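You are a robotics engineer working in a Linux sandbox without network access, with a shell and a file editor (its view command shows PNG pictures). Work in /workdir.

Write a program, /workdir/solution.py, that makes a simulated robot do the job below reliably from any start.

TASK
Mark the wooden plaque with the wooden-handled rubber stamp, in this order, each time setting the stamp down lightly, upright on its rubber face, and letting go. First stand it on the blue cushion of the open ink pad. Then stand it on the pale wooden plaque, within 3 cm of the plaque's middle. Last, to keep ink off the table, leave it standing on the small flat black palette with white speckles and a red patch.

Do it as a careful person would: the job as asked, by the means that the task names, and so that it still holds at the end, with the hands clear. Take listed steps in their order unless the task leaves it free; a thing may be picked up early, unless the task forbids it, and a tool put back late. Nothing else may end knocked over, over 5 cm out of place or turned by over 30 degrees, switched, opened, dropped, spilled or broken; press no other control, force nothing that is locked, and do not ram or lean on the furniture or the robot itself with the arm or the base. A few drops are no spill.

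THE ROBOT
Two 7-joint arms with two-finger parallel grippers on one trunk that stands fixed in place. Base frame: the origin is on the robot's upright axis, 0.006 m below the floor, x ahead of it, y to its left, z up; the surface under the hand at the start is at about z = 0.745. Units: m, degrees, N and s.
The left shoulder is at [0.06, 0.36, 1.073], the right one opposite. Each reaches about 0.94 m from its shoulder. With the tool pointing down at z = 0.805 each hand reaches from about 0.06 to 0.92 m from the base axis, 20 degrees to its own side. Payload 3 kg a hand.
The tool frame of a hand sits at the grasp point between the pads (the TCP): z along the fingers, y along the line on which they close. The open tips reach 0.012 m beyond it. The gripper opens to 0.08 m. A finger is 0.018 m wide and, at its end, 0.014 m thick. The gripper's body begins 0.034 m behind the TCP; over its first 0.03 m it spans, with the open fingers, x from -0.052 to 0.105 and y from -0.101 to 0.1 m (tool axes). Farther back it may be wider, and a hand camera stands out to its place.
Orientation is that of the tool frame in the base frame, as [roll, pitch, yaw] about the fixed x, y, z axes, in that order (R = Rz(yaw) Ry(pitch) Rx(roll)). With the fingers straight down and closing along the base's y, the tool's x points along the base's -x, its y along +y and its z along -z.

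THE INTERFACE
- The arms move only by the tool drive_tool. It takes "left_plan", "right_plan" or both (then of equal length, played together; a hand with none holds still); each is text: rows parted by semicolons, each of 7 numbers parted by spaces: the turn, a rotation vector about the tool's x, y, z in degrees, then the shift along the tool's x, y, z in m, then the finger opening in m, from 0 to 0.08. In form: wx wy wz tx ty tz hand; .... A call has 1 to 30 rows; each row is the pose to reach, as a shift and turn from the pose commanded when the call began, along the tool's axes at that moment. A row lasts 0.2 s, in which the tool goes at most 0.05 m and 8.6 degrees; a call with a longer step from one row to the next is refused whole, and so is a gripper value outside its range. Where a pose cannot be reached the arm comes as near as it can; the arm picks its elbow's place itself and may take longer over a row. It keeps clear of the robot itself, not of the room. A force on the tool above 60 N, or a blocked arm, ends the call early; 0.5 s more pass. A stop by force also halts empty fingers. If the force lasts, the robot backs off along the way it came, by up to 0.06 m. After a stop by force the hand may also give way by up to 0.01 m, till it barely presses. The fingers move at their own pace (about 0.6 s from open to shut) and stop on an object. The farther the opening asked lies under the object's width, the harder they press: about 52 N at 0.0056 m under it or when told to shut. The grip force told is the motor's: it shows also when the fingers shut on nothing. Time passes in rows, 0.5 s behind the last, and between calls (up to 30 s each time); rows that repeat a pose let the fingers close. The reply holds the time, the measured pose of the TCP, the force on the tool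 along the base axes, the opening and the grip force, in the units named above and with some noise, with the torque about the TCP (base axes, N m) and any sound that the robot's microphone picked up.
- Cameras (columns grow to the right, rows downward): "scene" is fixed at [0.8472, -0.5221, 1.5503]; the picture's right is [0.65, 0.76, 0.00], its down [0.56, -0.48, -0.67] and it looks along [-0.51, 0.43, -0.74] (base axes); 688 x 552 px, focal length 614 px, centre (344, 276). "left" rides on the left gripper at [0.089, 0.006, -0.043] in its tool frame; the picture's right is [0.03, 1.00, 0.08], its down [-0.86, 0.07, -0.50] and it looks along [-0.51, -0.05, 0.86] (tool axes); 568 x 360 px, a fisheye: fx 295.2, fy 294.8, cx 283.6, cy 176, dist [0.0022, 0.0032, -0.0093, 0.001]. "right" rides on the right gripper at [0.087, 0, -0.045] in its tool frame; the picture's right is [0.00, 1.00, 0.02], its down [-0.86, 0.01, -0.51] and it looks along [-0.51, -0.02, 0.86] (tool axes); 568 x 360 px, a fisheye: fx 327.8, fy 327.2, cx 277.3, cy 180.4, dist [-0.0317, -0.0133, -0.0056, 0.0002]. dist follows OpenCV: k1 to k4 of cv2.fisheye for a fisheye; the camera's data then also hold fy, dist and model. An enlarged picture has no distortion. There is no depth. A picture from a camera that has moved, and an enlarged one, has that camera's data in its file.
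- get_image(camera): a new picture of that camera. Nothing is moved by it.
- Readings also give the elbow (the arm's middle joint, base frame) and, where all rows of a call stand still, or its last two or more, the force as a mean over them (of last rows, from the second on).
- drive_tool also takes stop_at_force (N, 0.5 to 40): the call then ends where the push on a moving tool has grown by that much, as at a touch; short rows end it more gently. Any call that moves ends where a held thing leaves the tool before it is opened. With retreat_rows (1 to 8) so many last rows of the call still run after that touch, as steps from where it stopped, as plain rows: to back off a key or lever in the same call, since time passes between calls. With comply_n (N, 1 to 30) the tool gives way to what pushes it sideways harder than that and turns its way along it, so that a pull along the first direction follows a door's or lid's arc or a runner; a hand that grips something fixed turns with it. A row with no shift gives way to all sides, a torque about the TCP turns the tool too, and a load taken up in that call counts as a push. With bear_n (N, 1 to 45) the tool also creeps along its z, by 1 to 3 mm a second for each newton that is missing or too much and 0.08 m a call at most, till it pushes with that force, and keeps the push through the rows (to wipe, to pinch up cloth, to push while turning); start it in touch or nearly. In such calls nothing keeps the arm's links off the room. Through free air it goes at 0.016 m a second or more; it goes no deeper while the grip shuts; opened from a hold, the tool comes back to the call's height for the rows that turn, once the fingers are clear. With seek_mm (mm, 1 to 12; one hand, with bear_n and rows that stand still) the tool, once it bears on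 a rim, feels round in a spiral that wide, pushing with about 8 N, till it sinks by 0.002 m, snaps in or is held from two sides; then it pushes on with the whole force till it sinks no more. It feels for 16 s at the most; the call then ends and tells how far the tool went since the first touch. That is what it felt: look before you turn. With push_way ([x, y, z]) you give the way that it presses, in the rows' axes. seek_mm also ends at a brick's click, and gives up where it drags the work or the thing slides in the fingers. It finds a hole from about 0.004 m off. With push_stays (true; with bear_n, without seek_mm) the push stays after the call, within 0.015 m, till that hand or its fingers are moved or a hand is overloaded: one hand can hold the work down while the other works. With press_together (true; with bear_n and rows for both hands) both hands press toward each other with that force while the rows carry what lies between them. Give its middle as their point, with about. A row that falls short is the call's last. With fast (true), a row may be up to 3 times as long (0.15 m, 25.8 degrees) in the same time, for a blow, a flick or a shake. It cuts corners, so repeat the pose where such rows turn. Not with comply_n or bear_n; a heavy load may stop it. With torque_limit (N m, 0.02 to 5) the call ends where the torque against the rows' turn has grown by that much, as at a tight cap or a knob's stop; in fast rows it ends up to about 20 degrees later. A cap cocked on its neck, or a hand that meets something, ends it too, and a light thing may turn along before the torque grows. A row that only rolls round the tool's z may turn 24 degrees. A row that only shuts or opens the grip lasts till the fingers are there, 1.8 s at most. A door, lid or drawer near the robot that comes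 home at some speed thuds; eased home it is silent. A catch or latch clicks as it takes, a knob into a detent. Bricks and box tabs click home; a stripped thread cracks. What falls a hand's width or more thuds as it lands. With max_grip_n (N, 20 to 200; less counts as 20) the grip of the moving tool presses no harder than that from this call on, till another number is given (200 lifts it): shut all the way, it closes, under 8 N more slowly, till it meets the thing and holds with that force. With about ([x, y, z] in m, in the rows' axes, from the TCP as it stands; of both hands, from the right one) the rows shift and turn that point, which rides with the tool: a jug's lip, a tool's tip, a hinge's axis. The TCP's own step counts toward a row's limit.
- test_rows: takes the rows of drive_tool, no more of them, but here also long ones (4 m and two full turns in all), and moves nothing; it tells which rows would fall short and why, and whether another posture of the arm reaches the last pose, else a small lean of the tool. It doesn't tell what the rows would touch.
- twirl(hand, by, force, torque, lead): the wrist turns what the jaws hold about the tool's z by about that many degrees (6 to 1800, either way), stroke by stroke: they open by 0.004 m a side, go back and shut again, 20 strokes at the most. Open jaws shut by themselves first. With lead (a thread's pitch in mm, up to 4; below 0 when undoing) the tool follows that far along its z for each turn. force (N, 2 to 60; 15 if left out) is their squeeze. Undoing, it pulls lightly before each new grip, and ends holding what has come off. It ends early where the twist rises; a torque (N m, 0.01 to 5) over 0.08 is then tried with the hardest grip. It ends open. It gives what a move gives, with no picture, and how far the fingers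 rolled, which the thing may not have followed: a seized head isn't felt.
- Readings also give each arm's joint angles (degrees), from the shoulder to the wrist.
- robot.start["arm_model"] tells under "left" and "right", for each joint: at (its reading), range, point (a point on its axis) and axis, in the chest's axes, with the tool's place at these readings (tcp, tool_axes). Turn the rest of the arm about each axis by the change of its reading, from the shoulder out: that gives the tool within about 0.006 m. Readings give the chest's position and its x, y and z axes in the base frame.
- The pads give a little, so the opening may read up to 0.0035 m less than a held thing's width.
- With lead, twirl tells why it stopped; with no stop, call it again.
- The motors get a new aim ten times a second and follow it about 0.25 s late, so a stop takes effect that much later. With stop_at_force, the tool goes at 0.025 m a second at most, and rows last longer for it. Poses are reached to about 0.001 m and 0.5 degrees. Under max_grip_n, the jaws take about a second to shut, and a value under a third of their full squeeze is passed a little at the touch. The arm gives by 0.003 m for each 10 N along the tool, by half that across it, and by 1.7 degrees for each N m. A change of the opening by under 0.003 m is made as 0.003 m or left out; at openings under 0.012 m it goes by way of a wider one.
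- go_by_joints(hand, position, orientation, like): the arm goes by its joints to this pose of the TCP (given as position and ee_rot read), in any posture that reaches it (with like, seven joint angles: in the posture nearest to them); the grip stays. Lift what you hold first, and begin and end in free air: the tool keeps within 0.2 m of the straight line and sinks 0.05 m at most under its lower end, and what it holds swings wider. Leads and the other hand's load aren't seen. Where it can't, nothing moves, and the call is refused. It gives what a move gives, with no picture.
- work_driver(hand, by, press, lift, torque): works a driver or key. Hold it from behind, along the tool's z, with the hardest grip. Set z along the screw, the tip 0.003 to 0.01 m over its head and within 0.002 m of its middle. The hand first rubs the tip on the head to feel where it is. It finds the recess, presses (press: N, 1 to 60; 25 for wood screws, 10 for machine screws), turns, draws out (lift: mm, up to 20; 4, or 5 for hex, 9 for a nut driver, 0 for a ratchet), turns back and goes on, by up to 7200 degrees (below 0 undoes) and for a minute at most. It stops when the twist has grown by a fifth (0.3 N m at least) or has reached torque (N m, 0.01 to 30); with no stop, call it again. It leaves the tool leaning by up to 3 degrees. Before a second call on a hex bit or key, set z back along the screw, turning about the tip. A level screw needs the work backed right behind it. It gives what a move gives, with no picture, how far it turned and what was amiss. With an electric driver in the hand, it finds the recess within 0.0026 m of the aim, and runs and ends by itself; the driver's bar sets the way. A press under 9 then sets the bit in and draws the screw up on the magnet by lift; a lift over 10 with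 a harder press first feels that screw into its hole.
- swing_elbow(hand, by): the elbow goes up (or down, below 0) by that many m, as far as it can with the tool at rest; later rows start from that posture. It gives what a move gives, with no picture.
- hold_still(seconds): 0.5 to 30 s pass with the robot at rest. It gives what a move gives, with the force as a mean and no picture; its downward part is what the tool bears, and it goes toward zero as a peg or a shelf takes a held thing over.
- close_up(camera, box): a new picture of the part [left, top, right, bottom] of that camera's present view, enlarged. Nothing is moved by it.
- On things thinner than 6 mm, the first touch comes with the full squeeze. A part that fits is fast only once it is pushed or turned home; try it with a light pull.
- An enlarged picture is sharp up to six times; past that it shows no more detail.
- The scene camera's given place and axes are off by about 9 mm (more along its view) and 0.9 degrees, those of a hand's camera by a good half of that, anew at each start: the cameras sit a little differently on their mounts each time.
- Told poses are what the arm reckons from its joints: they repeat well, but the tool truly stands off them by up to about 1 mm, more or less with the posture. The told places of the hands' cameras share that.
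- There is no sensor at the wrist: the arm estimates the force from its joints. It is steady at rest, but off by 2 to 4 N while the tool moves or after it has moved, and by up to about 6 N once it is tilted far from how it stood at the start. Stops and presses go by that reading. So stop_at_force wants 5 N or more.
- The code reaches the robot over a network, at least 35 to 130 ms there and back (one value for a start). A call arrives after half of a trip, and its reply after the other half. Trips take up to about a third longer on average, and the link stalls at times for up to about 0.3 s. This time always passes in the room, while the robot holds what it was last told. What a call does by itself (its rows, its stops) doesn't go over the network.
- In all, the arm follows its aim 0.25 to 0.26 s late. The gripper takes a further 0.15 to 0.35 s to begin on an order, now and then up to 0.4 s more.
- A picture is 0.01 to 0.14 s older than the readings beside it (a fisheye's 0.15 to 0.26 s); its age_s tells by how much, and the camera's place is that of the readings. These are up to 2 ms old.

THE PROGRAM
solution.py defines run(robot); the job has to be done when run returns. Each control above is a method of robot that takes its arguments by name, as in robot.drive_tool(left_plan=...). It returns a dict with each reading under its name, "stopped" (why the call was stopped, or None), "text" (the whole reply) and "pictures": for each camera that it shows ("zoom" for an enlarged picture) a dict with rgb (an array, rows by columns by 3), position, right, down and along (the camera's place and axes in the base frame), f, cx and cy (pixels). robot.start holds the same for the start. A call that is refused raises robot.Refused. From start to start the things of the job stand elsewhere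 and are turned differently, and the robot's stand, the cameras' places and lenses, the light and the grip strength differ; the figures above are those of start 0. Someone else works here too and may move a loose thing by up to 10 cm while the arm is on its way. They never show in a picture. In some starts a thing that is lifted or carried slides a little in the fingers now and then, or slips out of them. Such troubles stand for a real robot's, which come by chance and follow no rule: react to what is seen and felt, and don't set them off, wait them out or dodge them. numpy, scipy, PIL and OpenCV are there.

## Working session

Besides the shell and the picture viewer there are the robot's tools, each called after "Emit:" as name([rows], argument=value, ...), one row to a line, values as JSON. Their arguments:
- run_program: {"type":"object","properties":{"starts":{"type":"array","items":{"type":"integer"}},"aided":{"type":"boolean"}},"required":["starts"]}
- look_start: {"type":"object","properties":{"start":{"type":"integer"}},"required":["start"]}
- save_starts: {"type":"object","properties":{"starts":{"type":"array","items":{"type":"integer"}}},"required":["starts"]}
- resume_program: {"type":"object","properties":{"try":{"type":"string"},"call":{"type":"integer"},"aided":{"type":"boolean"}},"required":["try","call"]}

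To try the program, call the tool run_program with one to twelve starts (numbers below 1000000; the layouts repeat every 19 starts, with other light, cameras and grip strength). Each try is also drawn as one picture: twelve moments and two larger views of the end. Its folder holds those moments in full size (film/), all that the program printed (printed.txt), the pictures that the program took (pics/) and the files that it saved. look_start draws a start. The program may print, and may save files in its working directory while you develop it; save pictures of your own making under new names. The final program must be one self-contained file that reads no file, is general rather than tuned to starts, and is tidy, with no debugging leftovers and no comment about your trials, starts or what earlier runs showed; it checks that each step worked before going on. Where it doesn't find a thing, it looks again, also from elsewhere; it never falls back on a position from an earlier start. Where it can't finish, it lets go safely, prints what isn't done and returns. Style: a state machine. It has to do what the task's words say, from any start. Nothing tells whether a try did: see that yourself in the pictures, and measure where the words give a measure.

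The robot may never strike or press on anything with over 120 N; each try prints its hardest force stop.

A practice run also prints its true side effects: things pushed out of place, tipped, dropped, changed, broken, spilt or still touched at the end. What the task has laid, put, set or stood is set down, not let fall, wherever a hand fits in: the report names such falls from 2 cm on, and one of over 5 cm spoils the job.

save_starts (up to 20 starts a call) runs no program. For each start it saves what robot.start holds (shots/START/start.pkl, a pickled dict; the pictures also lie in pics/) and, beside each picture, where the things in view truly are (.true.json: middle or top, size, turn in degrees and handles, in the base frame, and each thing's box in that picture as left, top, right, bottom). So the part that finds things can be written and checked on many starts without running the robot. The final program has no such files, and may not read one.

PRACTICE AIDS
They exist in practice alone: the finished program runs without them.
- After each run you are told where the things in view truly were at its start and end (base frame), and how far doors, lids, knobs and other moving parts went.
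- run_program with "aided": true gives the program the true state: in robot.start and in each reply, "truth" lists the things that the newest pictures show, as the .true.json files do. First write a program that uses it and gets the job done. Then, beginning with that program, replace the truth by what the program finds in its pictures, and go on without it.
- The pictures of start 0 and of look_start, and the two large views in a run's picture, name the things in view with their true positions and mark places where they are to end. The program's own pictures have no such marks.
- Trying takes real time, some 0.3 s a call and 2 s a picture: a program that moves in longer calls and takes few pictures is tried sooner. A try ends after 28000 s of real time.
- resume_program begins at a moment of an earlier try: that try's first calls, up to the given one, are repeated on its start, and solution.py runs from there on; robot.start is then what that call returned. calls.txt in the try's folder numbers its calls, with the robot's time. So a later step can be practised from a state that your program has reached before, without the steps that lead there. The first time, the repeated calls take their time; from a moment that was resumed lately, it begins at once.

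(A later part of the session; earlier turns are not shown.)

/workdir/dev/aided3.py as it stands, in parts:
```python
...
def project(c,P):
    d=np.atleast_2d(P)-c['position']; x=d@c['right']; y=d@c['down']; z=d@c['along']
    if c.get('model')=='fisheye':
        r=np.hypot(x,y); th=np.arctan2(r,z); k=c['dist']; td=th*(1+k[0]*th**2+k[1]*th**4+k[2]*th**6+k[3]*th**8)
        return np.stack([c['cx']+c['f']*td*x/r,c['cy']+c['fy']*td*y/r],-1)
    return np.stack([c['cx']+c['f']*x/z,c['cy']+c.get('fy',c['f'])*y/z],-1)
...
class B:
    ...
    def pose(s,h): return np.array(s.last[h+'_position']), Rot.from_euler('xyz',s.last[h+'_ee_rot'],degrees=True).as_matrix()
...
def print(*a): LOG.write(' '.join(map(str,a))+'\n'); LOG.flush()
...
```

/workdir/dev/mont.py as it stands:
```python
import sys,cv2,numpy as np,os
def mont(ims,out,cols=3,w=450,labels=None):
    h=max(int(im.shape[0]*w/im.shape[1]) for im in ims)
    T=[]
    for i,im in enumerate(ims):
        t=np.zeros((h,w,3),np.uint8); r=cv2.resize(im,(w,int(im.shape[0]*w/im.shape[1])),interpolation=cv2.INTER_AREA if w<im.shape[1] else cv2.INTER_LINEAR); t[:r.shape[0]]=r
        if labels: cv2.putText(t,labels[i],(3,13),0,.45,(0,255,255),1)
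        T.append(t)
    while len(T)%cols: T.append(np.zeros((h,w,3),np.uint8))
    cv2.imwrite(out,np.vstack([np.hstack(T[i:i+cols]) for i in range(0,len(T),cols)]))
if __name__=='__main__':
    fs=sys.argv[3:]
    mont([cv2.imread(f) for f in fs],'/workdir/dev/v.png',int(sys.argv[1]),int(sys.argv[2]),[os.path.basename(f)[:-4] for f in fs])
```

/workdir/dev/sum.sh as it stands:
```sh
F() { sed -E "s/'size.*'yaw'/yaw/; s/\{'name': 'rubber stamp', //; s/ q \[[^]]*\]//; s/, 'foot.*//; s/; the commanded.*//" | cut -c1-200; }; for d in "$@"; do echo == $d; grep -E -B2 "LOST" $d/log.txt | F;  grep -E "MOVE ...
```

Emit:
run_program(starts=[0,6,15,16,17,18,24,31,22,47], aided=true)

```text
start 0: the program ran to its end; ended at 137 s after 88 calls; force stops 0; side effects: stamp tipped; picture: runs/007_start0/film.png
truly, at the start (base frame, m): rubber stamp middle [0.565, 0.014, 0.784], turned -72.0 degrees; ink pad top [0.417, 0.238, 0.759], turned 45.0 degrees; wooden plaque middle [0.43, -0.385, 0.753], turned -81.0 degrees; black paint palette middle [0.661, -0.019, 0.75], turned -148.0 degrees; embosser lever middle [0.786, 0.277, 0.888], turned to -65.0 degrees (shut -65.0, open 0.0); foiled card token middle [0.655, 0.162, 0.747], turned -104.0 degrees; paint pot middle [0.635, -0.161, 0.765], turned -110.0 degrees; foiled card token middle [0.763, 0.137, 0.747], turned -134.0 degrees; paint brush middle [0.666, -0.278, 0.751], turned -16.0 degrees; water jar middle [0.754, -0.192, 0.788], turned -115.0 degrees; ink pad middle [0.391, 0.264, 0.754], turned 45.0 degrees; yellow bowl middle [0.661, -0.398, 0.765], turned -151.0 degrees; varnish pot middle [0.923, 0.143, 0.768], turned -116.0 degrees; bottle cap middle [0.74, -0.473, 0.919], turned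 -127.0 degrees; bead jar middle [0.779, -0.363, 0.793], turned -92.0 degrees; water bottle middle [0.74, -0.473, 0.834], turned -127.0 degrees
truly, at the end (base frame, m): rubber stamp middle [0.467, -0.217, 0.761], turned 137.0 degrees; ink pad top [0.417, 0.238, 0.76], turned 45.0 degrees; wooden plaque middle [0.43, -0.386, 0.753], turned -81.0 degrees; black paint palette middle [0.661, -0.019, 0.75], turned -148.0 degrees; ink pad middle [0.391, 0.263, 0.754], turned 45.0 degrees; index card middle [0.614, -0.538, 0.746], its own corners [[0.574, -0.476, 0.746], [0.577, -0.603, 0.746], [0.653, -0.601, 0.746], [0.65, -0.474, 0.746]], 100% lying open
truly, parts that move: embosser lever turns from -65 (shut) to 0 (open) degrees: -65 at the start, -65 to -65 on the way, -65 at the end; desk fan vanes turns from 0 (shut) to 180 (open) degrees: 0 at the start, 0 to 0 on the way, 0 at the end; desk fan speed dial turns from 0 (shut) to 120 (open) degrees: 0 at the start, 0 to 0 on the way, 0 at the end; kitchen scale tare button slides from 0 (shut) to 2 (open) mm: -0 at the start, -0 to -0 on the way, -0 at the end

start 6: the program ran to its end; ended at 138 s after 89 calls; force stops 0; side effects: stamp tipped; picture: runs/007_start6/film.png
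truly, at the start (base frame, m): rubber stamp middle [0.452, 0.021, 0.778], turned -89.0 degrees; ink pad top [0.568, 0.37, 0.753], turned -171.0 degrees; wooden plaque middle [0.496, -0.359, 0.747], turned -106.0 degrees; black paint palette middle [0.735, 0.065, 0.744], turned 68.0 degrees; embosser lever middle [0.796, 0.315, 0.882], turned to -65.0 degrees (shut -65.0, open 0.0); ink pad middle [0.574, 0.335, 0.747], turned -171.0 degrees; paint pot middle [0.722, -0.142, 0.759], turned -96.0 degrees; foiled card token middle [0.714, 0.164, 0.741], turned -91.0 degrees; paint brush middle [0.731, -0.223, 0.745], turned -28.0 degrees; water jar middle [0.813, -0.129, 0.782], turned -107.0 degrees; foiled card token middle [0.777, 0.197, 0.741], turned -97.0 degrees; bottle cap middle [0.85, -0.413, 0.913], turned -53.0 degrees; yellow bowl middle [0.742, -0.375, 0.759], turned -33.0 degrees; bead jar middle [0.866, -0.285, 0.787], turned -77.0 degrees; varnish pot middle [0.867, 0.213, 0.762], turned -51.0 degrees; water bottle middle [0.85, -0.413, 0.828], turned -53.0 degrees
truly, at the end (base frame, m): rubber stamp middle [0.577, 0.181, 0.755], turned -50.0 degrees; ink pad top [0.569, 0.37, 0.754], turned -171.0 degrees; wooden plaque middle [0.496, -0.359, 0.747], turned -106.0 degrees; black paint palette middle [0.735, 0.065, 0.744], turned 68.0 degrees; ink pad middle [0.574, 0.335, 0.748], turned -171.0 degrees
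truly, parts that move: embosser lever turns from -65 (shut) to 0 (open) degrees: -65 at the start, -65 to -65 on the way, -65 at the end; desk fan vanes turns from 0 (shut) to 180 (open) degrees: 0 at the start, 0 to 0 on the way, 0 at the end; desk fan speed dial turns from 0 (shut) to 120 (open) degrees: 0 at the start, 0 to 0 on the way, 0 at the end

start 15: the program ran to its end; ended at 140 s after 88 calls; force stops 0; side effects: stamp tipped; stamp was dropped, not set down; picture: runs/007_start15/film.png
truly, at the start (base frame, m): rubber stamp middle [0.543, -0.015, 0.785], turned -106.0 degrees; ink pad top [0.738, 0.203, 0.76], turned 94.0 degrees; wooden plaque middle [0.568, -0.245, 0.754], turned 48.0 degrees; black paint palette middle [0.701, 0.038, 0.751], turned -143.0 degrees; foiled card token middle [0.664, 0.318, 0.748], turned -102.0 degrees; embosser lever middle [0.791, 0.376, 0.889], turned to -65.0 degrees (shut -65.0, open 0.0); ink pad middle [0.702, 0.2, 0.754], turned 94.0 degrees; foiled card token middle [0.771, 0.291, 0.748], turned -64.0 degrees; yellow bowl middle [0.678, -0.301, 0.765], turned -123.0 degrees; paint pot middle [0.673, -0.136, 0.766], turned -116.0 degrees; bottle cap middle [0.834, -0.449, 0.919], turned -55.0 degrees; index card middle [0.687, -0.451, 0.746], its own corners [[0.642, -0.392, 0.746], [0.656, -0.518, 0.746], [0.731, -0.51, 0.746], [0.718, -0.384, 0.746]], 100% lying open; paint brush middle [0.768, -0.199, 0.751], turned 7.0 degrees; bead jar middle [0.816, -0.284, 0.793], turned -110.0 degrees; water bottle middle [0.834, -0.449, 0.835], turned -55.0 degrees; varnish pot middle [0.948, 0.311, 0.768], turned -40.0 degrees
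truly, at the end (base frame, m): rubber stamp middle [0.659, -0.005, 0.761], turned 30.0 degrees; ink pad top [0.738, 0.203, 0.76], turned 94.0 degrees; wooden plaque middle [0.568, -0.245, 0.754], turned 48.0 degrees; black paint palette middle [0.704, 0.041, 0.751], turned -140.0 degrees
truly, parts that move: embosser lever turns from -65 (shut) to 0 (open) degrees: -65 at the start, -65 to -65 on the way, -65 at the end; desk fan vanes turns from 0 (shut) to 180 (open) degrees: 0 at the start, 0 to 0 on the way, 0 at the end; desk fan speed dial turns from 0 (shut) to 120 (open) degrees: 0 at the start, 0 to 0 on the way, 0 at the end; kitchen scale tare button slides from 0 (shut) to 2 (open) mm: -0 at the start, -0 to -0 on the way, -0 at the end

start 16: the program ran to its end; ended at 136 s after 89 calls; force stops 0; side effects: stamp tipped; picture: runs/007_start16/film.png
truly, at the start (base frame, m): rubber stamp middle [0.491, 0.169, 0.77], turned -77.0 degrees; ink pad top [0.332, 0.223, 0.745], turned -65.0 degrees; wooden plaque middle [0.481, -0.244, 0.739], turned 14.0 degrees; black paint palette middle [0.603, 0.168, 0.736], turned -39.0 degrees; ink pad middle [0.365, 0.238, 0.74], turned -65.0 degrees; foiled card token middle [0.575, 0.385, 0.733], turned -42.0 degrees; foiled card token middle [0.647, 0.303, 0.733], turned -89.0 degrees; yellow bowl middle [0.657, -0.248, 0.75], turned -89.0 degrees; paint brush middle [0.648, -0.118, 0.737], turned -18.0 degrees; embosser lever middle [0.725, 0.435, 0.874], turned to -65.0 degrees (shut -65.0, open 0.0); paint pot middle [0.658, -0.035, 0.751], turned -70.0 degrees; bead jar middle [0.776, -0.192, 0.779], turned -79.0 degrees; index card middle [0.624, -0.392, 0.732], its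 own corners [[0.579, -0.333, 0.732], [0.593, -0.46, 0.732], [0.669, -0.451, 0.732], [0.655, -0.325, 0.732]], 100% lying open; bottle cap middle [0.807, -0.372, 0.905], turned -61.0 degrees; water jar middle [0.774, -0.004, 0.774], turned -92.0 degrees; water bottle middle [0.807, -0.372, 0.82], turned -61.0 degrees
truly, at the end (base frame, m): rubber stamp middle [0.437, -0.004, 0.747], turned -124.0 degrees; ink pad top [0.333, 0.223, 0.746], turned -65.0 degrees; wooden plaque middle [0.481, -0.244, 0.739], turned 14.0 degrees; black paint palette middle [0.603, 0.168, 0.736], turned -39.0 degrees; ink pad middle [0.365, 0.238, 0.74], turned -65.0 degrees; foiled card token middle [0.575, 0.385, 0.733], turned -42.0 degrees; embosser lever middle [0.725, 0.435, 0.874], turned to -65.0 degrees (shut -65.0, open 0.0)
truly, parts that move: embosser lever turns from -65 (shut) to 0 (open) degrees: -65 at the start, -65 to -65 on the way, -65 at the end; desk fan vanes turns from 0 (shut) to 180 (open) degrees: 0 at the start, 0 to 0 on the way, 0 at the end; desk fan speed dial turns from 0 (shut) to 120 (open) degrees: 0 at the start, 0 to 0 on the way, 0 at the end; glue gun trigger slides from 0 (shut) to 12 (open) mm: -0 at the start, -0 to -0 on the way, -0 at the end; kitchen scale tare button slides from 0 (shut) to 2 (open) mm: -0 at the start, -0 to -0 on the way, -0 at the end

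start 17: the program ran to its end; ended at 137 s after 89 calls; force stops 0; side effects: stamp tipped; picture: runs/007_start17/film.png
truly, at the start (base frame, m): rubber stamp middle [0.392, 0.036, 0.783], turned -70.0 degrees; ink pad top [0.311, 0.222, 0.758], turned -80.0 degrees; wooden plaque middle [0.418, -0.179, 0.752], turned -167.0 degrees; black paint palette middle [0.645, 0.044, 0.749], turned -108.0 degrees; yellow bowl middle [0.685, -0.325, 0.764], turned -79.0 degrees; paint brush middle [0.688, -0.238, 0.749], turned -5.0 degrees; embosser lever middle [0.708, 0.333, 0.887], turned to -65.0 degrees (shut -65.0, open 0.0); bead jar middle [0.792, -0.34, 0.792], turned -52.0 degrees; bottle cap middle [0.777, -0.478, 0.918], turned -67.0 degrees; paint pot middle [0.659, -0.094, 0.764], turned -107.0 degrees; water jar middle [0.784, -0.136, 0.787], turned -25.0 degrees; foiled card token middle [0.58, 0.217, 0.746], turned -83.0 degrees; water bottle middle [0.777, -0.478, 0.833], turned -67.0 degrees; index card middle [0.649, -0.498, 0.744], its own corners [[0.601, -0.442, 0.744], [0.622, -0.567, 0.744], [0.697, -0.555, 0.744], [0.676, -0.43, 0.744]], 100% lying open; foiled card token middle [0.697, 0.233, 0.746], turned -60.0 degrees; crayon stub middle [0.859, -0.338, 0.749], turned -74.0 degrees
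truly, at the end (base frame, m): rubber stamp middle [0.521, 0.133, 0.767], turned -7.0 degrees; ink pad top [0.311, 0.222, 0.758], turned -80.0 degrees; wooden plaque middle [0.419, -0.178, 0.752], turned -166.0 degrees; black paint palette middle [0.645, 0.044, 0.749], turned -109.0 degrees; ink pad middle [0.347, 0.228, 0.752], turned -80.0 degrees; embosser lever middle [0.708, 0.333, 0.887], turned to -65.0 degrees (shut -65.0, open 0.0)
truly, parts that move: embosser lever turns from -65 (shut) to 0 (open) degrees: -65 at the start, -65 to -65 on the way, -65 at the end; kitchen scale tare button slides from 0 (shut) to 2 (open) mm: -0 at the start, -0 to -0 on the way, -0 at the end; desk fan vanes turns from 0 (shut) to 180 (open) degrees: 0 at the start, 0 to 0 on the way, 0 at the end; desk fan speed dial turns from 0 (shut) to 120 (open) degrees: 0 at the start, 0 to 0 on the way, 0 at the end

start 18: the program ran to its end; ended at 137 s after 88 calls; force stops 0; side effects: stamp tipped; picture: runs/007_start18/film.png
truly, at the start (base frame, m): rubber stamp middle [0.406, -0.028, 0.775], turned -83.0 degrees; ink pad top [0.473, 0.191, 0.75], turned 172.0 degrees; wooden plaque middle [0.382, -0.356, 0.744], turned 150.0 degrees; black paint palette middle [0.652, -0.075, 0.74], turned 177.0 degrees; yellow bowl middle [0.582, -0.429, 0.756], turned -84.0 degrees; embosser lever middle [0.785, 0.239, 0.878], turned to -65.0 degrees (shut -65.0, open 0.0); paint pot middle [0.584, -0.257, 0.756], turned -86.0 degrees; foiled card token middle [0.626, 0.152, 0.738], turned -65.0 degrees; ink pad middle [0.468, 0.156, 0.744], turned 172.0 degrees; bead jar middle [0.733, -0.381, 0.783], turned -95.0 degrees; paint brush middle [0.696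, -0.316, 0.741], turned 13.0 degrees; index card middle [0.594, -0.572, 0.736], its own corners [[0.556, -0.509, 0.736], [0.556, -0.636, 0.736], [0.632, -0.636, 0.736], [0.632, -0.509, 0.736]], 100% lying open; foiled card token middle [0.777, 0.126, 0.738], turned -70.0 degrees; water jar middle [0.781, -0.223, 0.778], turned -102.0 degrees; water bottle middle [0.8, -0.57, 0.825], turned -95.0 degrees; crayon stub middle [0.824, -0.451, 0.74], turned -87.0 degrees
truly, at the end (base frame, m): rubber stamp middle [0.503, 0.054, 0.751], turned -70.0 degrees; ink pad top [0.473, 0.191, 0.75], turned 172.0 degrees; wooden plaque middle [0.382, -0.356, 0.744], turned 150.0 degrees; black paint palette middle [0.652, -0.075, 0.74], turned 177.0 degrees; yellow bowl middle [0.582, -0.429, 0.756], turned -84.0 degrees; index card middle [0.594, -0.572, 0.736], its own corners [[0.556, -0.509, 0.736], [0.556, -0.636, 0.736], [0.632, -0.636, 0.736], [0.632, -0.509, 0.736]], 100% lying open; ink pad middle [0.468, 0.156, 0.744], turned 172.0 degrees
truly, parts that move: embosser lever turns from -65 (shut) to 0 (open) degrees: -65 at the start, -65 to -65 on the way, -65 at the end; kitchen scale tare button slides from 0 (shut) to 2 (open) mm: -0 at the start, -0 to -0 on the way, -0 at the end; desk fan vanes turns from 0 (shut) to 180 (open) degrees: 0 at the start, 0 to 0 on the way, 0 at the end; desk fan speed dial turns from 0 (shut) to 120 (open) degrees: 0 at the start, 0 to 0 on the way, 0 at the end

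start 24: the program ran to its end; ended at 145 s after 101 calls; force stops 0; side effects: none; picture: runs/007_start24/film.png
truly, at the start (base frame, m): rubber stamp middle [0.618, -0.05, 0.774], turned -101.0 degrees; ink pad top [0.609, 0.294, 0.749], turned -97.0 degrees; wooden plaque middle [0.572, -0.342, 0.743], turned 57.0 degrees; black paint palette middle [0.689, -0.089, 0.74], turned 149.0 degrees; yellow bowl middle [0.681, -0.428, 0.754], turned -107.0 degrees; paint pot middle [0.767, -0.212, 0.755], turned -132.0 degrees; paint brush middle [0.769, -0.284, 0.74], turned -11.0 degrees; bead jar middle [0.823, -0.409, 0.782], turned -68.0 degrees; bottle cap middle [0.812, -0.526, 0.908], turned -130.0 degrees; water jar middle [0.865, -0.212, 0.777], turned -38.0 degrees; ink pad middle [0.645, 0.29, 0.743], turned -97.0 degrees; water bottle middle [0.812, -0.526, 0.824], turned -130.0 degrees; foiled card token middle [0.72, 0.114, 0.737], turned -153.0 degrees; index card middle [0.68, -0.592, 0.735], its own corners [[0.644, -0.528, 0.735], [0.64, -0.655, 0.735], [0.716, -0.657, 0.735], [0.72, -0.53, 0.735]], 100% lying open; crayon stub middle [0.901, -0.472, 0.739], turned -71.0 degrees; embosser lever middle [0.895, 0.213, 0.878], turned to -65.0 degrees (shut -65.0, open 0.0)
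truly, at the end (base frame, m): rubber stamp middle [0.621, 0.05, 0.774], turned -4.0 degrees; ink pad top [0.609, 0.294, 0.749], turned -97.0 degrees; wooden plaque middle [0.572, -0.342, 0.743], turned 57.0 degrees; black paint palette middle [0.69, -0.089, 0.74], turned 149.0 degrees
truly, parts that move: embosser lever turns from -65 (shut) to 0 (open) degrees: -65 at the start, -65 to -65 on the way, -65 at the end; desk fan vanes turns from 0 (shut) to 180 (open) degrees: 0 at the start, 0 to 0 on the way, 0 at the end; desk fan speed dial turns from 0 (shut) to 120 (open) degrees: 0 at the start, 0 to 0 on the way, 0 at the end; kitchen scale tare button slides from 0 (shut) to 2 (open) mm: -0 at the start, -0 to -0 on the way, -0 at the end

start 31: the program ran to its end; ended at 90 s after 60 calls; force stops 0; side effects: stamp tipped; picture: runs/007_start31/film.png
truly, at the start (base frame, m): rubber stamp middle [0.616, -0.093, 0.771], turned -86.0 degrees; ink pad top [0.659, 0.343, 0.746], turned 95.0 degrees; wooden plaque middle [0.551, -0.332, 0.74], turned -83.0 degrees; black paint palette middle [0.773, 0.014, 0.737], turned 80.0 degrees; paint pot middle [0.733, -0.201, 0.752], turned -32.0 degrees; foiled card token middle [0.703, 0.2, 0.734], turned -50.0 degrees; embosser lever middle [0.862, 0.329, 0.875], turned to -65.0 degrees (shut -65.0, open 0.0); ink pad middle [0.623, 0.34, 0.74], turned 95.0 degrees; yellow bowl middle [0.79, -0.348, 0.753], turned -110.0 degrees; index card middle [0.743, -0.496, 0.733], its own corners [[0.7, -0.436, 0.733], [0.711, -0.563, 0.733], [0.787, -0.556, 0.733], [0.776, -0.429, 0.733]], 100% lying open; bottle cap middle [0.888, -0.447, 0.906], turned -48.0 degrees; paint brush middle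 [0.856, -0.231, 0.738], turned 13.0 degrees; foiled card token middle [0.883, 0.261, 0.734], turned -106.0 degrees; bead jar middle [0.904, -0.288, 0.78], turned -55.0 degrees; water bottle middle [0.888, -0.447, 0.821], turned -48.0 degrees
truly, at the end (base frame, m): rubber stamp middle [0.532, -0.074, 0.748], turned -168.0 degrees; ink pad top [0.659, 0.343, 0.746], turned 95.0 degrees; wooden plaque middle [0.551, -0.332, 0.74], turned -83.0 degrees; black paint palette middle [0.773, 0.014, 0.737], turned 80.0 degrees; paint pot middle [0.733, -0.201, 0.752], turned -32.0 degrees; foiled card token middle [0.703, 0.2, 0.734], turned -50.0 degrees; paint brush middle [0.856, -0.231, 0.738], turned 13.0 degrees; yellow bowl middle [0.79, -0.348, 0.753], turned -110.0 degrees; water jar middle [0.921, -0.135, 0.775], turned -132.0 degrees; bead jar middle [0.904, -0.288, 0.78], turned -55.0 degrees
truly, parts that move: embosser lever turns from -65 (shut) to 0 (open) degrees: -65 at the start, -65 to -65 on the way, -65 at the end; desk fan speed dial turns from 0 (shut) to 120 (open) degrees: 0 at the start, 0 to 0 on the way, 0 at the end; kitchen scale tare button slides from 0 (shut) to 2 (open) mm: -0 at the start, -0 to -0 on the way, -0 at the end

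start 22: the program ran to its end; ended at 131 s after 88 calls; force stops 0; side effects: stamp tipped; picture: runs/007_start22/film.png
truly, at the start (base frame, m): rubber stamp middle [0.45, -0.064, 0.77], turned -113.0 degrees; ink pad top [0.629, 0.163, 0.745], turned 113.0 degrees; wooden plaque middle [0.537, -0.162, 0.739], turned -140.0 degrees; black paint palette middle [0.719, -0.026, 0.736], turned -69.0 degrees; ink pad middle [0.595, 0.149, 0.739], turned 113.0 degrees; paint brush middle [0.689, -0.24, 0.737], turned -9.0 degrees; paint pot middle [0.714, -0.179, 0.751], turned -118.0 degrees; yellow bowl middle [0.691, -0.391, 0.751], turned -63.0 degrees; foiled card token middle [0.742, 0.142, 0.733], turned -74.0 degrees; embosser lever middle [0.86, 0.253, 0.874], turned to -65.0 degrees (shut -65.0, open 0.0); bead jar middle [0.818, -0.361, 0.779], turned -55.0 degrees; water jar middle [0.848, -0.221, 0.774], turned -63.0 degrees; bottle cap middle [0.813, -0.553, 0.905], turned -45.0 degrees; foiled card token middle [0.826, 0.181, 0.733], turned -87.0 degrees; index card middle [0.62, -0.545, 0.732], its own corners [[0.586, -0.479, 0.732], [0.578, -0.606, 0.732], [0.654, -0.611, 0.732], [0.661, -0.484, 0.732]], 100% lying open; water bottle middle [0.813, -0.553, 0.82], turned -45.0 degrees
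truly, at the end (base frame, m): rubber stamp middle [0.484, -0.096, 0.747], turned 129.0 degrees; ink pad top [0.629, 0.163, 0.746], turned 113.0 degrees; wooden plaque middle [0.537, -0.163, 0.739], turned -140.0 degrees; black paint palette middle [0.719, -0.026, 0.736], turned -69.0 degrees
truly, parts that move: embosser lever turns from -65 (shut) to 0 (open) degrees: -65 at the start, -65 to -65 on the way, -65 at the end; kitchen scale tare button slides from 0 (shut) to 2 (open) mm: -0 at the start, -0 to -0 on the way, -0 at the end; desk fan vanes turns from 0 (shut) to 180 (open) degrees: 0 at the start, 0 to 0 on the way, 0 at the end; desk fan speed dial turns from 0 (shut) to 120 (open) degrees: 0 at the start, 0 to 0 on the way, 0 at the end

start 47: the program ran to its end; ended at 124 s after 87 calls; force stops 0; side effects: stamp tipped; picture: runs/007_start47/film.png
truly, at the start (base frame, m): rubber stamp middle [0.318, 0.214, 0.775], turned -76.0 degrees; ink pad top [0.387, 0.372, 0.75], turned -84.0 degrees; wooden plaque middle [0.419, -0.052, 0.744], turned 26.0 degrees; black paint palette middle [0.61, 0.092, 0.74], turned -146.0 degrees; paint pot middle [0.657, -0.022, 0.756], turned -64.0 degrees; embosser lever middle [0.696, 0.459, 0.879], turned to -65.0 degrees (shut -65.0, open 0.0); paint brush middle [0.686, -0.101, 0.741], turned -9.0 degrees; water jar middle [0.777, -0.021, 0.778], turned -48.0 degrees; yellow bowl middle [0.618, -0.2, 0.756], turned -83.0 degrees; foiled card token middle [0.574, 0.4, 0.738], turned -109.0 degrees; ink pad middle [0.423, 0.376, 0.744], turned -84.0 degrees; bead jar middle [0.783, -0.227, 0.783], turned -86.0 degrees; foiled card token middle [0.651, 0.333, 0.738], turned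 -107.0 degrees; desk fan vanes middle [0.902, 0.161, 1.001], turned to 0.0 degrees (shut 0.0, open 180.0); desk fan speed dial middle [0.874, 0.158, 0.783], turned to 0.0 degrees (shut 0.0, open 120.0); varnish pot middle [0.748, 0.384, 0.758], turned -137.0 degrees
truly, at the end (base frame, m): rubber stamp middle [0.465, 0.136, 0.751], turned -95.0 degrees; ink pad top [0.387, 0.372, 0.75], turned -84.0 degrees; wooden plaque middle [0.419, -0.052, 0.744], turned 26.0 degrees; black paint palette middle [0.61, 0.092, 0.74], turned -146.0 degrees; ink pad middle [0.423, 0.376, 0.744], turned -84.0 degrees; embosser lever middle [0.696, 0.459, 0.879], turned to -65.0 degrees (shut -65.0, open 0.0); foiled card token middle [0.574, 0.4, 0.738], turned -109.0 degrees
truly, parts that move: embosser lever turns from -65 (shut) to 0 (open) degrees: -65 at the start, -65 to -65 on the way, -65 at the end; desk fan vanes turns from 0 (shut) to 180 (open) degrees: 0 at the start, 0 to 0 on the way, 0 at the end; desk fan speed dial turns from 0 (shut) to 120 (open) degrees: 0 at the start, 0 to 0 on the way, 0 at the end; kitchen scale tare button slides from 0 (shut) to 2 (open) mm: -0 at the start, -0 to -0 on the way, -0 at the end
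```

```bash
cd /workdir; bash dev/sum.sh runs/007*
```

```text
== runs/007_start0
TIPPED 'centre': [0.467, -0.217, 0.761], yaw: 137.0, 'tilt': 89
0.0271 0.0239 0.0239 0.0278 0.0239 0.0239 0.0269 0.0269 0.0269 t2.3 t1.1 t4.4 0 1 1 1 1 1 0 0 0 
== runs/007_start15
MOVED black paint palette [0.701, 0.038, 0.751] [0.704, 0.041, 0.751] -143.0 -140.0 127.9
TIPPED 'centre': [0.659, -0.005, 0.761], yaw: 30.0, 'tilt': 89
0.0276 0.0276 0.0276 0.0277 0.0276 0.0276 0.0286 0.0286 0.0286 t5.4 t5.3 t6.1 1 0 1 0 1 0 0 0 0 
== runs/007_start16
TIPPED 'centre': [0.437, -0.004, 0.747], yaw: -124.0, 'tilt': 89
0.027 0.027 0.027 0.0281 0.0239 0.0239 0.0277 0.0281 0.0281 t4.7 t1.5 t6.6 1 0 0 1 1 2 0 0 0 
== runs/007_start17
TIPPED 'centre': [0.521, 0.133, 0.767], yaw: -7.0, 'tilt': 108
0.0273 0.0273 0.0273 0.0276 0.0276 0.0276 0.0279 0.0279 0.0279 t5.6 t6.4 t6.1 0 0 0 0 1 1 0 0 0 
== runs/007_start18
TIPPED 'centre': [0.503, 0.054, 0.751], yaw: -70.0, 'tilt': 89
0.0273 0.0273 0.0273 0.0276 0.0276 0.0276 0.0276 0.0273 0.0273 t4.7 t5. t4.2 1 1 0 1 0 0 0 0 0 
== runs/007_start22
TIPPED 'centre': [0.484, -0.096, 0.747], yaw: 129.0, 'tilt': 89
0.0272 0.027 0.027 0.0274 0.0272 0.0272 0.0278 0.0277 0.0277 t5.3 t5.6 t5.7 0 0 1 1 1 1 1 0 0 
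== runs/007_start24
carry right 74.5 [ 0.578 -0.342  0.832  2.013 28.165] err [ 22.8 397.6   1.7  30.3   0.1] F [2.5, 2.4, 2.5] op 0.0 28.3 stopped in row 10 (right hand): the held thing left the tool
    'centre': [0.575, 0.08, 0.774], yaw: -113.0, 'tilt': 0
LOST
 right 128.9 [  0.598   0.095   0.824  88.6   -50.1  ] err [-0.9  0.5  8.   0.2 11.5] F [1.1, 2.5, -0.7] op 0.0297 37.0  ['right hand out of reach, approached as far as the arm can: row 7 (row 7: the 
TIPPED 'centre': [0.621, 0.05, 0.774], yaw: -4.0, 'tilt': 0
0.0281 0.0281 0.0281 0.0281 0.0 0.0281 0.0241 0.0241 0.0277 0.0277 0.0277 t6.6 t0.9 t5.7 0 0 0 0 0 0 1 1 1 0 1 
== runs/007_start31
carry left 74.4 [  0.554  -0.336   0.829 -54.643  26.549] err [ 25.7 155.9   3.1  12.1   0.3] F [-2.5, -1.6, 1.6] op 0.0 27.4 stopped in row 22 (left hand): the held thing left the tool
    'centre': [0.532, -0.074, 0.748], yaw: -168.0, 'tilt': 89
LOST
0.0271 0.0241 0.0241 0.0267 0.0 t2.4 0 1 0 0 89 
== runs/007_start47
TIPPED 'centre': [0.465, 0.136, 0.751], yaw: -95.0, 'tilt': 89
0.0275 0.0275 0.0275 0.0281 0.0281 0.0281 0.0274 0.0274 0.0274 t5.4 t6.1 t4.7 0 1 0 0 0 0 0 0 0 
== runs/007_start6
 right 122.0 [  0.564   0.11    0.83   -2.1   -49.8  ] err [-2.1  0.   5.2  0.1  7.2] F [1.3, -0.3, -1.7] op 0.0302 43.3  ['right hand out of reach, approached as far as the arm can: row 8 (row 8: the
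TIPPED 'centre': [0.577, 0.181, 0.755], yaw: -50.0, 'tilt': 89
0.0275 0.0275 0.0275 0.0271 0.0269 0.0269 0.0269 0.0271 0.0271 0.0271 t6.1 t5.3 t5.3 0 0 0 0 0 0 0 1 0 
```

```bash
cd /workdir; mkdir -p parts; cat > parts/a_head.py <<'EOF'
"""Stand the rubber stamp on the ink pad, then on the plaque, then on the palette.

The hand cameras are calibrated on the marks of the table top, the things are found
by fitting their shapes to the pictures, and a state machine (Job) does the work.
Lengths are in m, angles in degrees and places in the base frame.
"""
from dataclasses import dataclass, replace
from enum import Enum, auto
from functools import cached_property

import cv2
import numpy as np
from scipy.optimize import least_squares
from scipy.spatial.transform import Rotation

HANDS = ("left", "right")
UP = np.array([0.0, 0.0, 1.0])
ROUGH_TABLE_Z = 0.74
WORK_AREA = ((0.15, 0.95), (-0.65, 0.65))


# ---------------------------------------------------------------- geometry

def unit(v):
    return v / np.maximum(np.linalg.norm(v, axis=-1, keepdims=True), 1e-12)


def wrap(angle, period=360.0):
    return (angle + period / 2) % period - period / 2


def bearing(v):
    return np.degrees(np.arctan2(v[1], v[0]))


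def turn(axes, angles):
    return Rotation.from_euler(axes, angles, degrees=True).as_matrix()


def box_corners(xs, ys, zs):
    return np.array([(x, y, z) for x in xs for y in ys for z in zs], float)


def area_around(place, radius):
    return ((place[0] - radius, place[0] + radius), (place[1] - radius, place[1] + radius))


def level_grid(area, z, cell):
    """Points of a level plane as an array of rows (x) by columns (y) by 3."""
    x, y = np.meshgrid(np.arange(*area[0], cell), np.arange(*area[1], cell), indexing="ij")
    return np.stack([x, y, np.full_like(x, z)], axis=-1)


EOF
cat > parts/b_view.py <<'EOF'
# ---------------------------------------------------------------- pictures

def sample(image, pixels):
    """Interpolated values of an image at (column, row) places of any shape."""
    flat = pixels.reshape(-1, 2).astype(np.float32)
    padded = np.pad(flat, ((0, -len(flat) % 1024), (0, 0))).reshape(-1, 1024, 2)
    values = cv2.remap(image, padded, None, cv2.INTER_LINEAR)
    values = values.reshape(-1, *image.shape[2:])[:len(flat)]
    return values.reshape(pixels.shape[:-1] + image.shape[2:])


class View:
    """A picture, the camera that took it and which of its pixels can be used."""

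    def __init__(self, camera, picture):
        self.camera = camera
        self.picture = picture
        self.rgb = cv2.GaussianBlur(picture["rgb"].astype(np.float32), (0, 0), 0.7)
        self.focal = np.array([picture["f"], picture.get("fy", picture["f"])])
        self.middle = np.array([picture["cx"], picture["cy"]])
        self.dist = picture["dist"] if picture.get("model") == "fisheye" else None
        self.usable = np.zeros(self.rgb.shape[:2], np.float32)
        self.usable[2:-2, 2:-2] = 1
        if self.dist is not None:
            rows, columns = np.indices(self.usable.shape)
            off_axis = np.hypot(columns - self.middle[0], rows - self.middle[1]) / self.focal[0]
            self.usable[off_axis > 1.02] = 0
        self.correct(np.zeros(6))

    def correct(self, fix):
        """Apply a shift and a turn (radians), both in the camera's axes, to its told pose."""
        told = np.array([self.picture[axis] for axis in ("right", "down", "along")])
        self.position = self.picture["position"] + fix[:3] @ told
        self.axes = Rotation.from_rotvec(fix[3:]).as_matrix() @ told

    def lens(self, angle):
        return 1 + sum(k * angle ** (2 * i + 2) for i, k in enumerate(self.dist))

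    def project(self, points):
        """Pixels of points; those behind the camera fall far outside the picture."""
        local = (points - self.position) @ self.axes.T
        radius = np.maximum(np.hypot(local[..., 0], local[..., 1]), 1e-9)
        angle = np.minimum(np.arctan2(radius, local[..., 2]), 1.4)
        reach = np.tan(angle) if self.dist is None else angle * self.lens(angle)
        return self.middle + self.focal * local[..., :2] * (reach / radius)[..., None]

    def local_rays(self, pixels):
        """Unit directions of pixels in the camera's axes."""
        flat = (pixels - self.middle) / self.focal
        angle = reach = np.linalg.norm(flat, axis=-1, keepdims=True)
        for _ in range(6):
            angle = np.arctan(reach) if self.dist is None else reach / self.lens(angle)
        return np.concatenate([unit(flat) * np.sin(angle), np.cos(angle)], axis=-1)

    def sees(self, pixels):
        return sample(self.usable, pixels) > 0.99

    def pixel_size(self, point):
        return np.linalg.norm(point - self.position) / self.focal[0]

    def silhouette(self, bodies):
        """Mask of convex bodies, each given by points on it."""
        mask = np.zeros(self.usable.shape, np.uint8)
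        for body in bodies:
            hull = cv2.convexHull(np.round(self.project(body) * 16).astype(np.int32))
            cv2.fillConvexPoly(mask, hull, 1, shift=4)
        return mask

    def ignore(self, bodies):
        self.usable = self.usable * (cv2.dilate(self.silhouette(bodies), np.ones((9, 9))) == 0)


def finger_bodies(opening):
    """The two fingers as convex bodies in the tool frame."""
    tip = box_corners((-0.010, 0.010), (0.0, 0.015), (0.012, -0.012))
    root = box_corners((-0.014, 0.014), (0.015, 0.045), (-0.036,))
    finger = np.vstack([tip, root]) + (0, opening / 2, 0)
    return [finger, finger * (1, -1, 1)]


# ---------------------------------------------------------------- calibration

def match_marks(views):
    """Rays (marks by views by 3, camera axes; zero where unseen) to marks on the table."""
    cell, half, slack = 0.0015, 9, 20
    grid = level_grid(WORK_AREA, ROUGH_TABLE_Z, cell)
    plans, masks = [], []
    for view in views:
        pixels = view.project(grid)
        plan = np.log(sample(view.rgb, pixels) + 20)
        plans.append(cv2.GaussianBlur(plan, (0, 0), 0.8) - cv2.GaussianBlur(plan, (0, 0), 5))
        steep = unit(view.position - grid)[..., 2] > 0.55
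        mask = cv2.erode((view.sees(pixels) & steep).astype(np.uint8), np.ones((2 * half + 5,) * 2))
        border = half + slack
        masks.append(np.pad(mask[border:-border, border:-border], border))

    def patch(index, row, column, size):
        return plans[index][row - size:row + size + 1, column - size:column + size + 1]

    def peak_offset(before, at, after):
        return 0.5 * (before - after) / min(before - 2 * at + after, -1e-6)

    marks = []
    for first, plan in enumerate(plans):
        corners = cv2.goodFeaturesToTrack(plan[..., 0], 120, 0.002, 10, mask=masks[first], blockSize=7)
        for column, row in [] if corners is None else corners[:, 0].astype(int):
            rays = np.zeros((len(views), 3))
            for other, view in enumerate(views):
                if not masks[other][row, column]:
                    continue
                fit = cv2.matchTemplate(patch(other, row, column, half + slack),
                                        patch(first, row, column, half), cv2.TM_CCOEFF_NORMED)
                _, best, _, (c, r) = cv2.minMaxLoc(fit)
                if best > 0.85 and 0 < r < 2 * slack and 0 < c < 2 * slack:
                    shift = (r - slack + peak_offset(*fit[r - 1:r + 2, c]),
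                             c - slack + peak_offset(*fit[r, c - 1:c + 2]), 0)
                    rays[other] = unit(view.axes @ (grid[row, column] + cell * np.array(shift) - view.position))
            if np.count_nonzero(rays[:, 2]) >= 3:
                marks.append(rays)
    return np.array(marks).reshape(-1, len(views), 3)


def calibrate(views):
    """Corrections of the hand cameras' mounts and the table's height, or None."""
    marks = match_marks(views)
    expected = np.tile([0.004] * 3 + [0.007] * 3, len(HANDS))

    def triangulate(scaled):
        fixes = dict(zip(HANDS, (scaled * expected).reshape(-1, 6)))
        for view in views:
            view.correct(fixes[view.camera])
        origins = np.array([view.position for view in views])
        rays = np.einsum("mvi,vij->mvj", marks, [view.axes for view in views])
        seen = marks[..., 2] != 0
        across = (np.eye(3) - rays[..., None] * rays[..., None, :]) * seen[..., None, None]
        pulls = np.einsum("mvij,vj->mi", across, origins)
        points = np.linalg.solve(across.sum(1) + 1e-9 * np.eye(3), pulls[..., None])[..., 0]
        return fixes, points, np.einsum("mvij,mvj->mvi", across, points[:, None] - origins)

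    def residuals(scaled):
        return np.concatenate([triangulate(scaled)[2].ravel() / 0.0005, scaled])

    scaled = np.zeros(len(expected))
    for tolerance in (0.002, 0.001, 0.001):
        if len(marks) < 40:
            return None
        scaled = least_squares(residuals, scaled, loss="soft_l1", max_nfev=25).x
        marks = marks[np.linalg.norm(triangulate(scaled)[2], axis=-1).max(1) < tolerance]
    fixes, points, _ = triangulate(scaled)
    heights = np.sort(points[abs(points[:, 2] - ROUGH_TABLE_Z) < 0.03, 2])
    if len(heights) < 30:
        return None
    support = (abs(heights[:, None] - heights) < 0.0015).sum(1)
    table = heights[np.argmax(support >= 0.5 * support.max())]
    for _ in range(4):
        table = np.median(heights[abs(heights - table) < 0.002])
    return fixes, float(table)


EOF
cat > dev/data.py <<'EOF'
import sys,glob,pickle,cv2,numpy as np,types,os
np.set_printoptions(suppress=True,linewidth=200)
src=''.join(open(f).read() for f in sorted(glob.glob('/workdir/parts/*.py')))
open('/workdir/dev/built.py','w').write(src)
sys.path.insert(0,'/workdir/dev'); import built as S
from built import *
from mont import mont
RUNS=sorted(glob.glob('/workdir/runs/00[347]_*'))
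def load(d):
    L=pickle.load(open(d+'/log.pkl','rb')); fs=[f for f in sorted(glob.glob(d+'/pics/*.png')) if '/000_' not in f]
    for e,f in zip(L,fs):
        e['pic']['rgb']=cv2.imread(f)[...,::-1].copy(); e['file']=f
        assert int(e['pic']['rgb'].sum())==e['sum'],f
    return L
def toolpose(e):
    h=e['cam']; return np.array(e['read'][h+'_position']),turn('xyz',e['read'][h+'_ee_rot'])
def view(e,cal=None):
    v=View(e['cam'],e['pic'])
    if e['cam']!='scene':
        if cal: v.correct(cal[0][e['cam']])
        p,R=toolpose(e); v.ignore([p+b@R.T for b in finger_bodies(e['read'][e['cam']+'_opening'])])
    return v
def getcal(d,L):
    f='/workdir/dev/cal_'+os.path.basename(d)+'.pkl'
    if not os.path.exists(f): pickle.dump(calibrate([view(e) for e in L if e['tag']=='calib' and e['cam']!='scene']),open(f,'wb'))
    return pickle.load(open(f,'rb'))
EOF
cat > dev/t_cal.py <<'EOF'
from data import *
import time
for d in RUNS:
    L=load(d); t=time.time(); vs=[view(e) for e in L if e['tag']=='calib' and e['cam']!='scene']; n=len(match_marks(vs)); t1=time.time()-t
    c=getcal(d,L); z=L[0]['T']['rubber stamp']['foot_top_z'][0]
    print(d[-11:],n,'%.1f %.1f'%(t1,time.time()-t-t1),*[np.round(c[0][h]*([1e3]*3+[57.3]*3),1) for h in HANDS],'dz %.1f'%((c[1]-z)*1e3))
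EOF
python dev/t_cal.py
```

```text
003_start12 324 4.3 4.5 [ 1.1 -0.9 -1.2 -0.4 -0.3  0.9] [ 1.7 -4.4 11.2 -0.  -0.4  0.2] dz 0.2
/003_start3 540 5.0 5.2 [-0.3  3.3  0.6  0.  -0.1 -0.2] [ 3.7 -2.4  2.4 -0.1 -0.3  0.2] dz -0.1
/003_start5 334 4.9 4.9 [-2.6 -4.   0.3 -0.2 -0.4  0. ] [ 1.5  4.1  2.1  0.4 -0.2 -0.3] dz -1.7
/004_start0 434 4.9 4.9 [1.4 8.9 4.1 0.1 0.2 0.3] [ 0.9  0.8  5.3  0.3 -0.1  0.8] dz 1.3
/004_start1 438 4.7 5.1 [-2.  -6.1 -2.5  0.1 -0.1  0.3] [-6.6 -1.1 -0.  -0.  -0.4  0.1] dz -0.4
004_start10 497 4.8 5.1 [-1.1 -1.8  0.1  0.   0.5 -0.3] [ 2.8  2.3  4.7  0.3  0.1 -0.6] dz 0.2
004_start11 516 4.7 5.1 [ 2.6  0.4 11.4 -0.4 -0.4  0.2] [-1.   4.2 -1.2 -0.5 -0.4  0.4] dz -0.5
004_start13 531 5.0 5.2 [-4.9  2.4  0.9  0.5 -0.6  0.6] [-4.5 -3.1 -3.9  0.6 -0.2  0.4] dz -1.0
004_start14 384 4.6 4.8 [ 3.4 -5.   4.3  0.5 -0.3 -0.2] [ -0.2   4.8 -10.1  -0.1   0.2  -0.3] dz 0.4
/004_start2 528 4.6 4.8 [-3.4  3.4  3.8  0.5 -0.9  0.2] [-1.2 -1.6  3.8  0.8 -0.4  0.5] dz -0.9
/004_start4 424 4.6 5.0 [ 6.6  4.5 -2.  -0.3 -0.3 -0.2] [-0.3  2.3 14.4 -0.2 -0.2  0.5] dz -1.8
/004_start6 423 4.2 4.6 [-2.4 -3.2 12.7  0.2  0.  -0.1] [-0.6 -2.9  1.8 -0.  -0.1 -0.5] dz 0.9
/004_start7 543 4.9 5.3 [-3.   4.6  3.6  0.  -0.6  0.3] [-1.6 -2.1 -1.8 -0.3  0.4 -0.1] dz -0.3
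/004_start8 545 5.1 5.4 [ 1.2 -3.   2.7 -0.4  0.1 -0.3] [ 2.2  2.5 11.6  0.1  0.4  0.2] dz 0.2
/004_start9 506 5.1 5.4 [ 6.   0.1 -2.6  0.5 -0.6 -0.2] [-3.1  2.5 -2.9  0.3 -0.6  0.4] dz -1.2
/007_start0 420 5.0 5.2 [0.8 8.5 4.5 0.2 0.2 0.4] [ 0.1  0.7  6.1  0.3 -0.2  0.9] dz 0.8
007_start15 434 4.8 5.1 [ 2.4  6.5 -2.9  0.9 -0.4 -0.9] [ 1.5 -2.1 -0.9  0.1 -0.6 -0.6] dz -0.9
007_start16 451 4.9 5.0 [-2.7  1.7 -4.4 -0.2 -0.2  0. ] [-3.9  3.1  7.4 -0.5  0.6  0.5] dz -1.0
007_start17 560 5.0 5.2 [-4.9  0.2  5.8  0.  -0.7 -0.2] [ 1.9 -0.8  4.7 -0.2 -0.4  0.4] dz -0.2
007_start18 524 5.0 5.2 [ 2.3  2.  -1.   0.2  0.2  0.1] [-2.8  2.4  1.9  0.3  0.1  0.2] dz -0.6
007_start22 519 4.8 4.9 [-2.5 -2.9  2.2  0.2 -0.6  0.4] [ 5.   0.4  6.9  0.2 -0.2 -0.1] dz -1.0
007_start24 345 4.4 4.6 [ 0.7  7.6 -5.3 -0.2 -0.6 -0.3] [ 7.   7.   3.4 -0.4  0.3 -0.3] dz -1.3
007_start31 354 4.4 4.6 [-2.5  4.5 -0.2 -0.2 -0.6 -0.2] [-3.3 -0.6  0.   0.5  0.4 -0.2] dz 1.1
007_start47 475 4.9 5.2 [ 1.9  2.4 -0.9  0.3  0.1 -0.1] [-2.1 -0.8 -2.   0.4 -0.8  0.4] dz 0.3
/007_start6 408 4.4 4.5 [-2.4 -3.5 13.1  0.2  0.1 -0.1] [-0.8 -3.2  2.2 -0.  -0.1 -0.5] dz 0.7
```

```bash
cd /workdir; sed -i 's/np.tile(\[0.004\] \* 3 + \[0.007\] \* 3, len(HANDS))/np.tile([0.004, 0.004, 0.008] + [0.008] * 3, len(HANDS))/' parts/b_view.py; cat > dev/t_col.py <<'EOF'
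from data import *
A={k:[] for k in['table','stamp','plaque','cushion','palette','token']}
for d in RUNS:
    L=load(d); cal=getcal(d,L); z=cal[1]; W={h:[] for h in HANDS}
    for e in L:
        if e['cam']=='scene' or e['zoom']: continue
        v=view(e,cal); g=level_grid(((.42,.75),(-.45,.33)),z,.01).reshape(-1,3); px=v.project(g); ok=v.sees(px)&(unit(v.position-g)[:,2]>.4)
        if ok.sum()<50: continue
        C=np.log(sample(v.rgb,px[ok])+4); f=lambda c:np.stack([c[...,0]-c[...,1],c[...,1]-c[...,2],c[...,1]],-1)
        t=np.median(f(C),0); W[e['cam']].append(t); T=e['T']
        def add(k,P):
            px=v.project(P); ok=v.sees(px)&(unit(v.position-P)[:,2]>.4)
            if ok.any(): A[k]+=list(f(np.log(sample(v.rgb,px[ok])+4))-t)
        r=np.random.uniform(-1,1,(8,3))*[1,1,0]
        if e['tag']=='calib':
            A['table']+=list((f(C)-t)[::60])
            add('plaque',np.array(T['wooden plaque']['centre'])+[0,0,.008]+r*.028); add('cushion',T['ink pad_top']['top']+r*.018); add('palette',np.array(T['black paint palette']['centre'])+[0,0,.005]+r*.016)
            add('stamp',T['rubber stamp']['handles'][0]+r*.008)
            for t_ in e['truth']:
                if 'token' in t_['name']: add('token',t_['centre']+r[:2]*.008)
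    if d in RUNS[::4]: print(d[-11:],*[(np.round(np.mean(W[h],0),2),np.round(np.std(W[h],0),3)) for h in HANDS])
im=np.full((600,1300,3),255,np.uint8)
for (k,a),c in zip(A.items(),[(128,128,128),(0,0,200),(0,180,0),(255,0,0),(0,0,0),(255,0,255)]):
    a=np.array(a); print(k,np.round(np.percentile(a,[2,50,98],axis=0).T,2).tolist())
    for p in a:
        cv2.circle(im,(int(200+p[0]*500),int(450-p[1]*450)),1,c,-1); cv2.circle(im,(int(1000+p[2]*200),int(450-(p[0]+p[1])*300)),1,c,-1)
cv2.imwrite('dev/v.png',im)
EOF
python dev/t_col.py
```

```text
003_start12 (array([0.12, 0.13, 4.54], dtype=float32), array([0.013, 0.047, 0.165], dtype=float32)) (array([0.07, 0.11, 4.61], dtype=float32), array([0.008, 0.02 , 0.207], dtype=float32))
/004_start1 (array([0.01, 0.11, 4.39], dtype=float32), array([0.002, 0.004, 0.091], dtype=float32)) (array([0.07, 0.11, 4.21], dtype=float32), array([0.006, 0.012, 0.177], dtype=float32))
004_start14 (array([0.17, 0.15, 4.61], dtype=float32), array([0.014, 0.029, 0.184], dtype=float32)) (array([0.06, 0.14, 4.7 ], dtype=float32), array([0.005, 0.008, 0.085], dtype=float32))
/004_start7 (array([0.05, 0.26, 4.22], dtype=float32), array([0.019, 0.059, 0.175], dtype=float32)) (array([0.07, 0.18, 4.6 ], dtype=float32), array([0.004, 0.017, 0.192], dtype=float32))
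007_start15 (array([0.02, 0.06, 4.4 ], dtype=float32), array([0.017, 0.068, 0.208], dtype=float32)) (array([0.13, 0.11, 4.46], dtype=float32), array([0.006, 0.013, 0.213], dtype=float32))
007_start22 (array([-0.02,  0.24,  4.78], dtype=float32), array([0.006, 0.016, 0.132], dtype=float32)) (array([-0.01,  0.22,  4.57], dtype=float32), array([0.005, 0.021, 0.178], dtype=float32))
/007_start6 (array([-0.01,  0.24,  4.7 ], dtype=float32), array([0.016, 0.049, 0.209], dtype=float32)) (array([0.08, 0.19, 4.5 ], dtype=float32), array([0.009, 0.019, 0.188], dtype=float32))
table [[-0.42, -0.0, 0.22], [-0.57, -0.0, 0.69], [-1.11, 0.01, 0.53]]
stamp [[0.14, 0.24, 0.32], [0.07, 0.31, 0.5], [-0.68, -0.2, 0.41]]
plaque [[0.01, 0.05, 0.1], [0.06, 0.11, 0.25], [-0.23, 0.46, 0.75]]
cushion [[-0.83, -0.44, -0.2], [-0.89, -0.68, -0.51], [-1.05, -0.39, 0.01]]
palette [[-0.12, -0.06, 0.02], [-0.24, -0.16, -0.06], [-1.44, -1.0, -0.17]]
token [[-0.09, 0.35, 0.43], [-0.14, 0.36, 0.75], [-0.5, -0.17, 0.35]]
```

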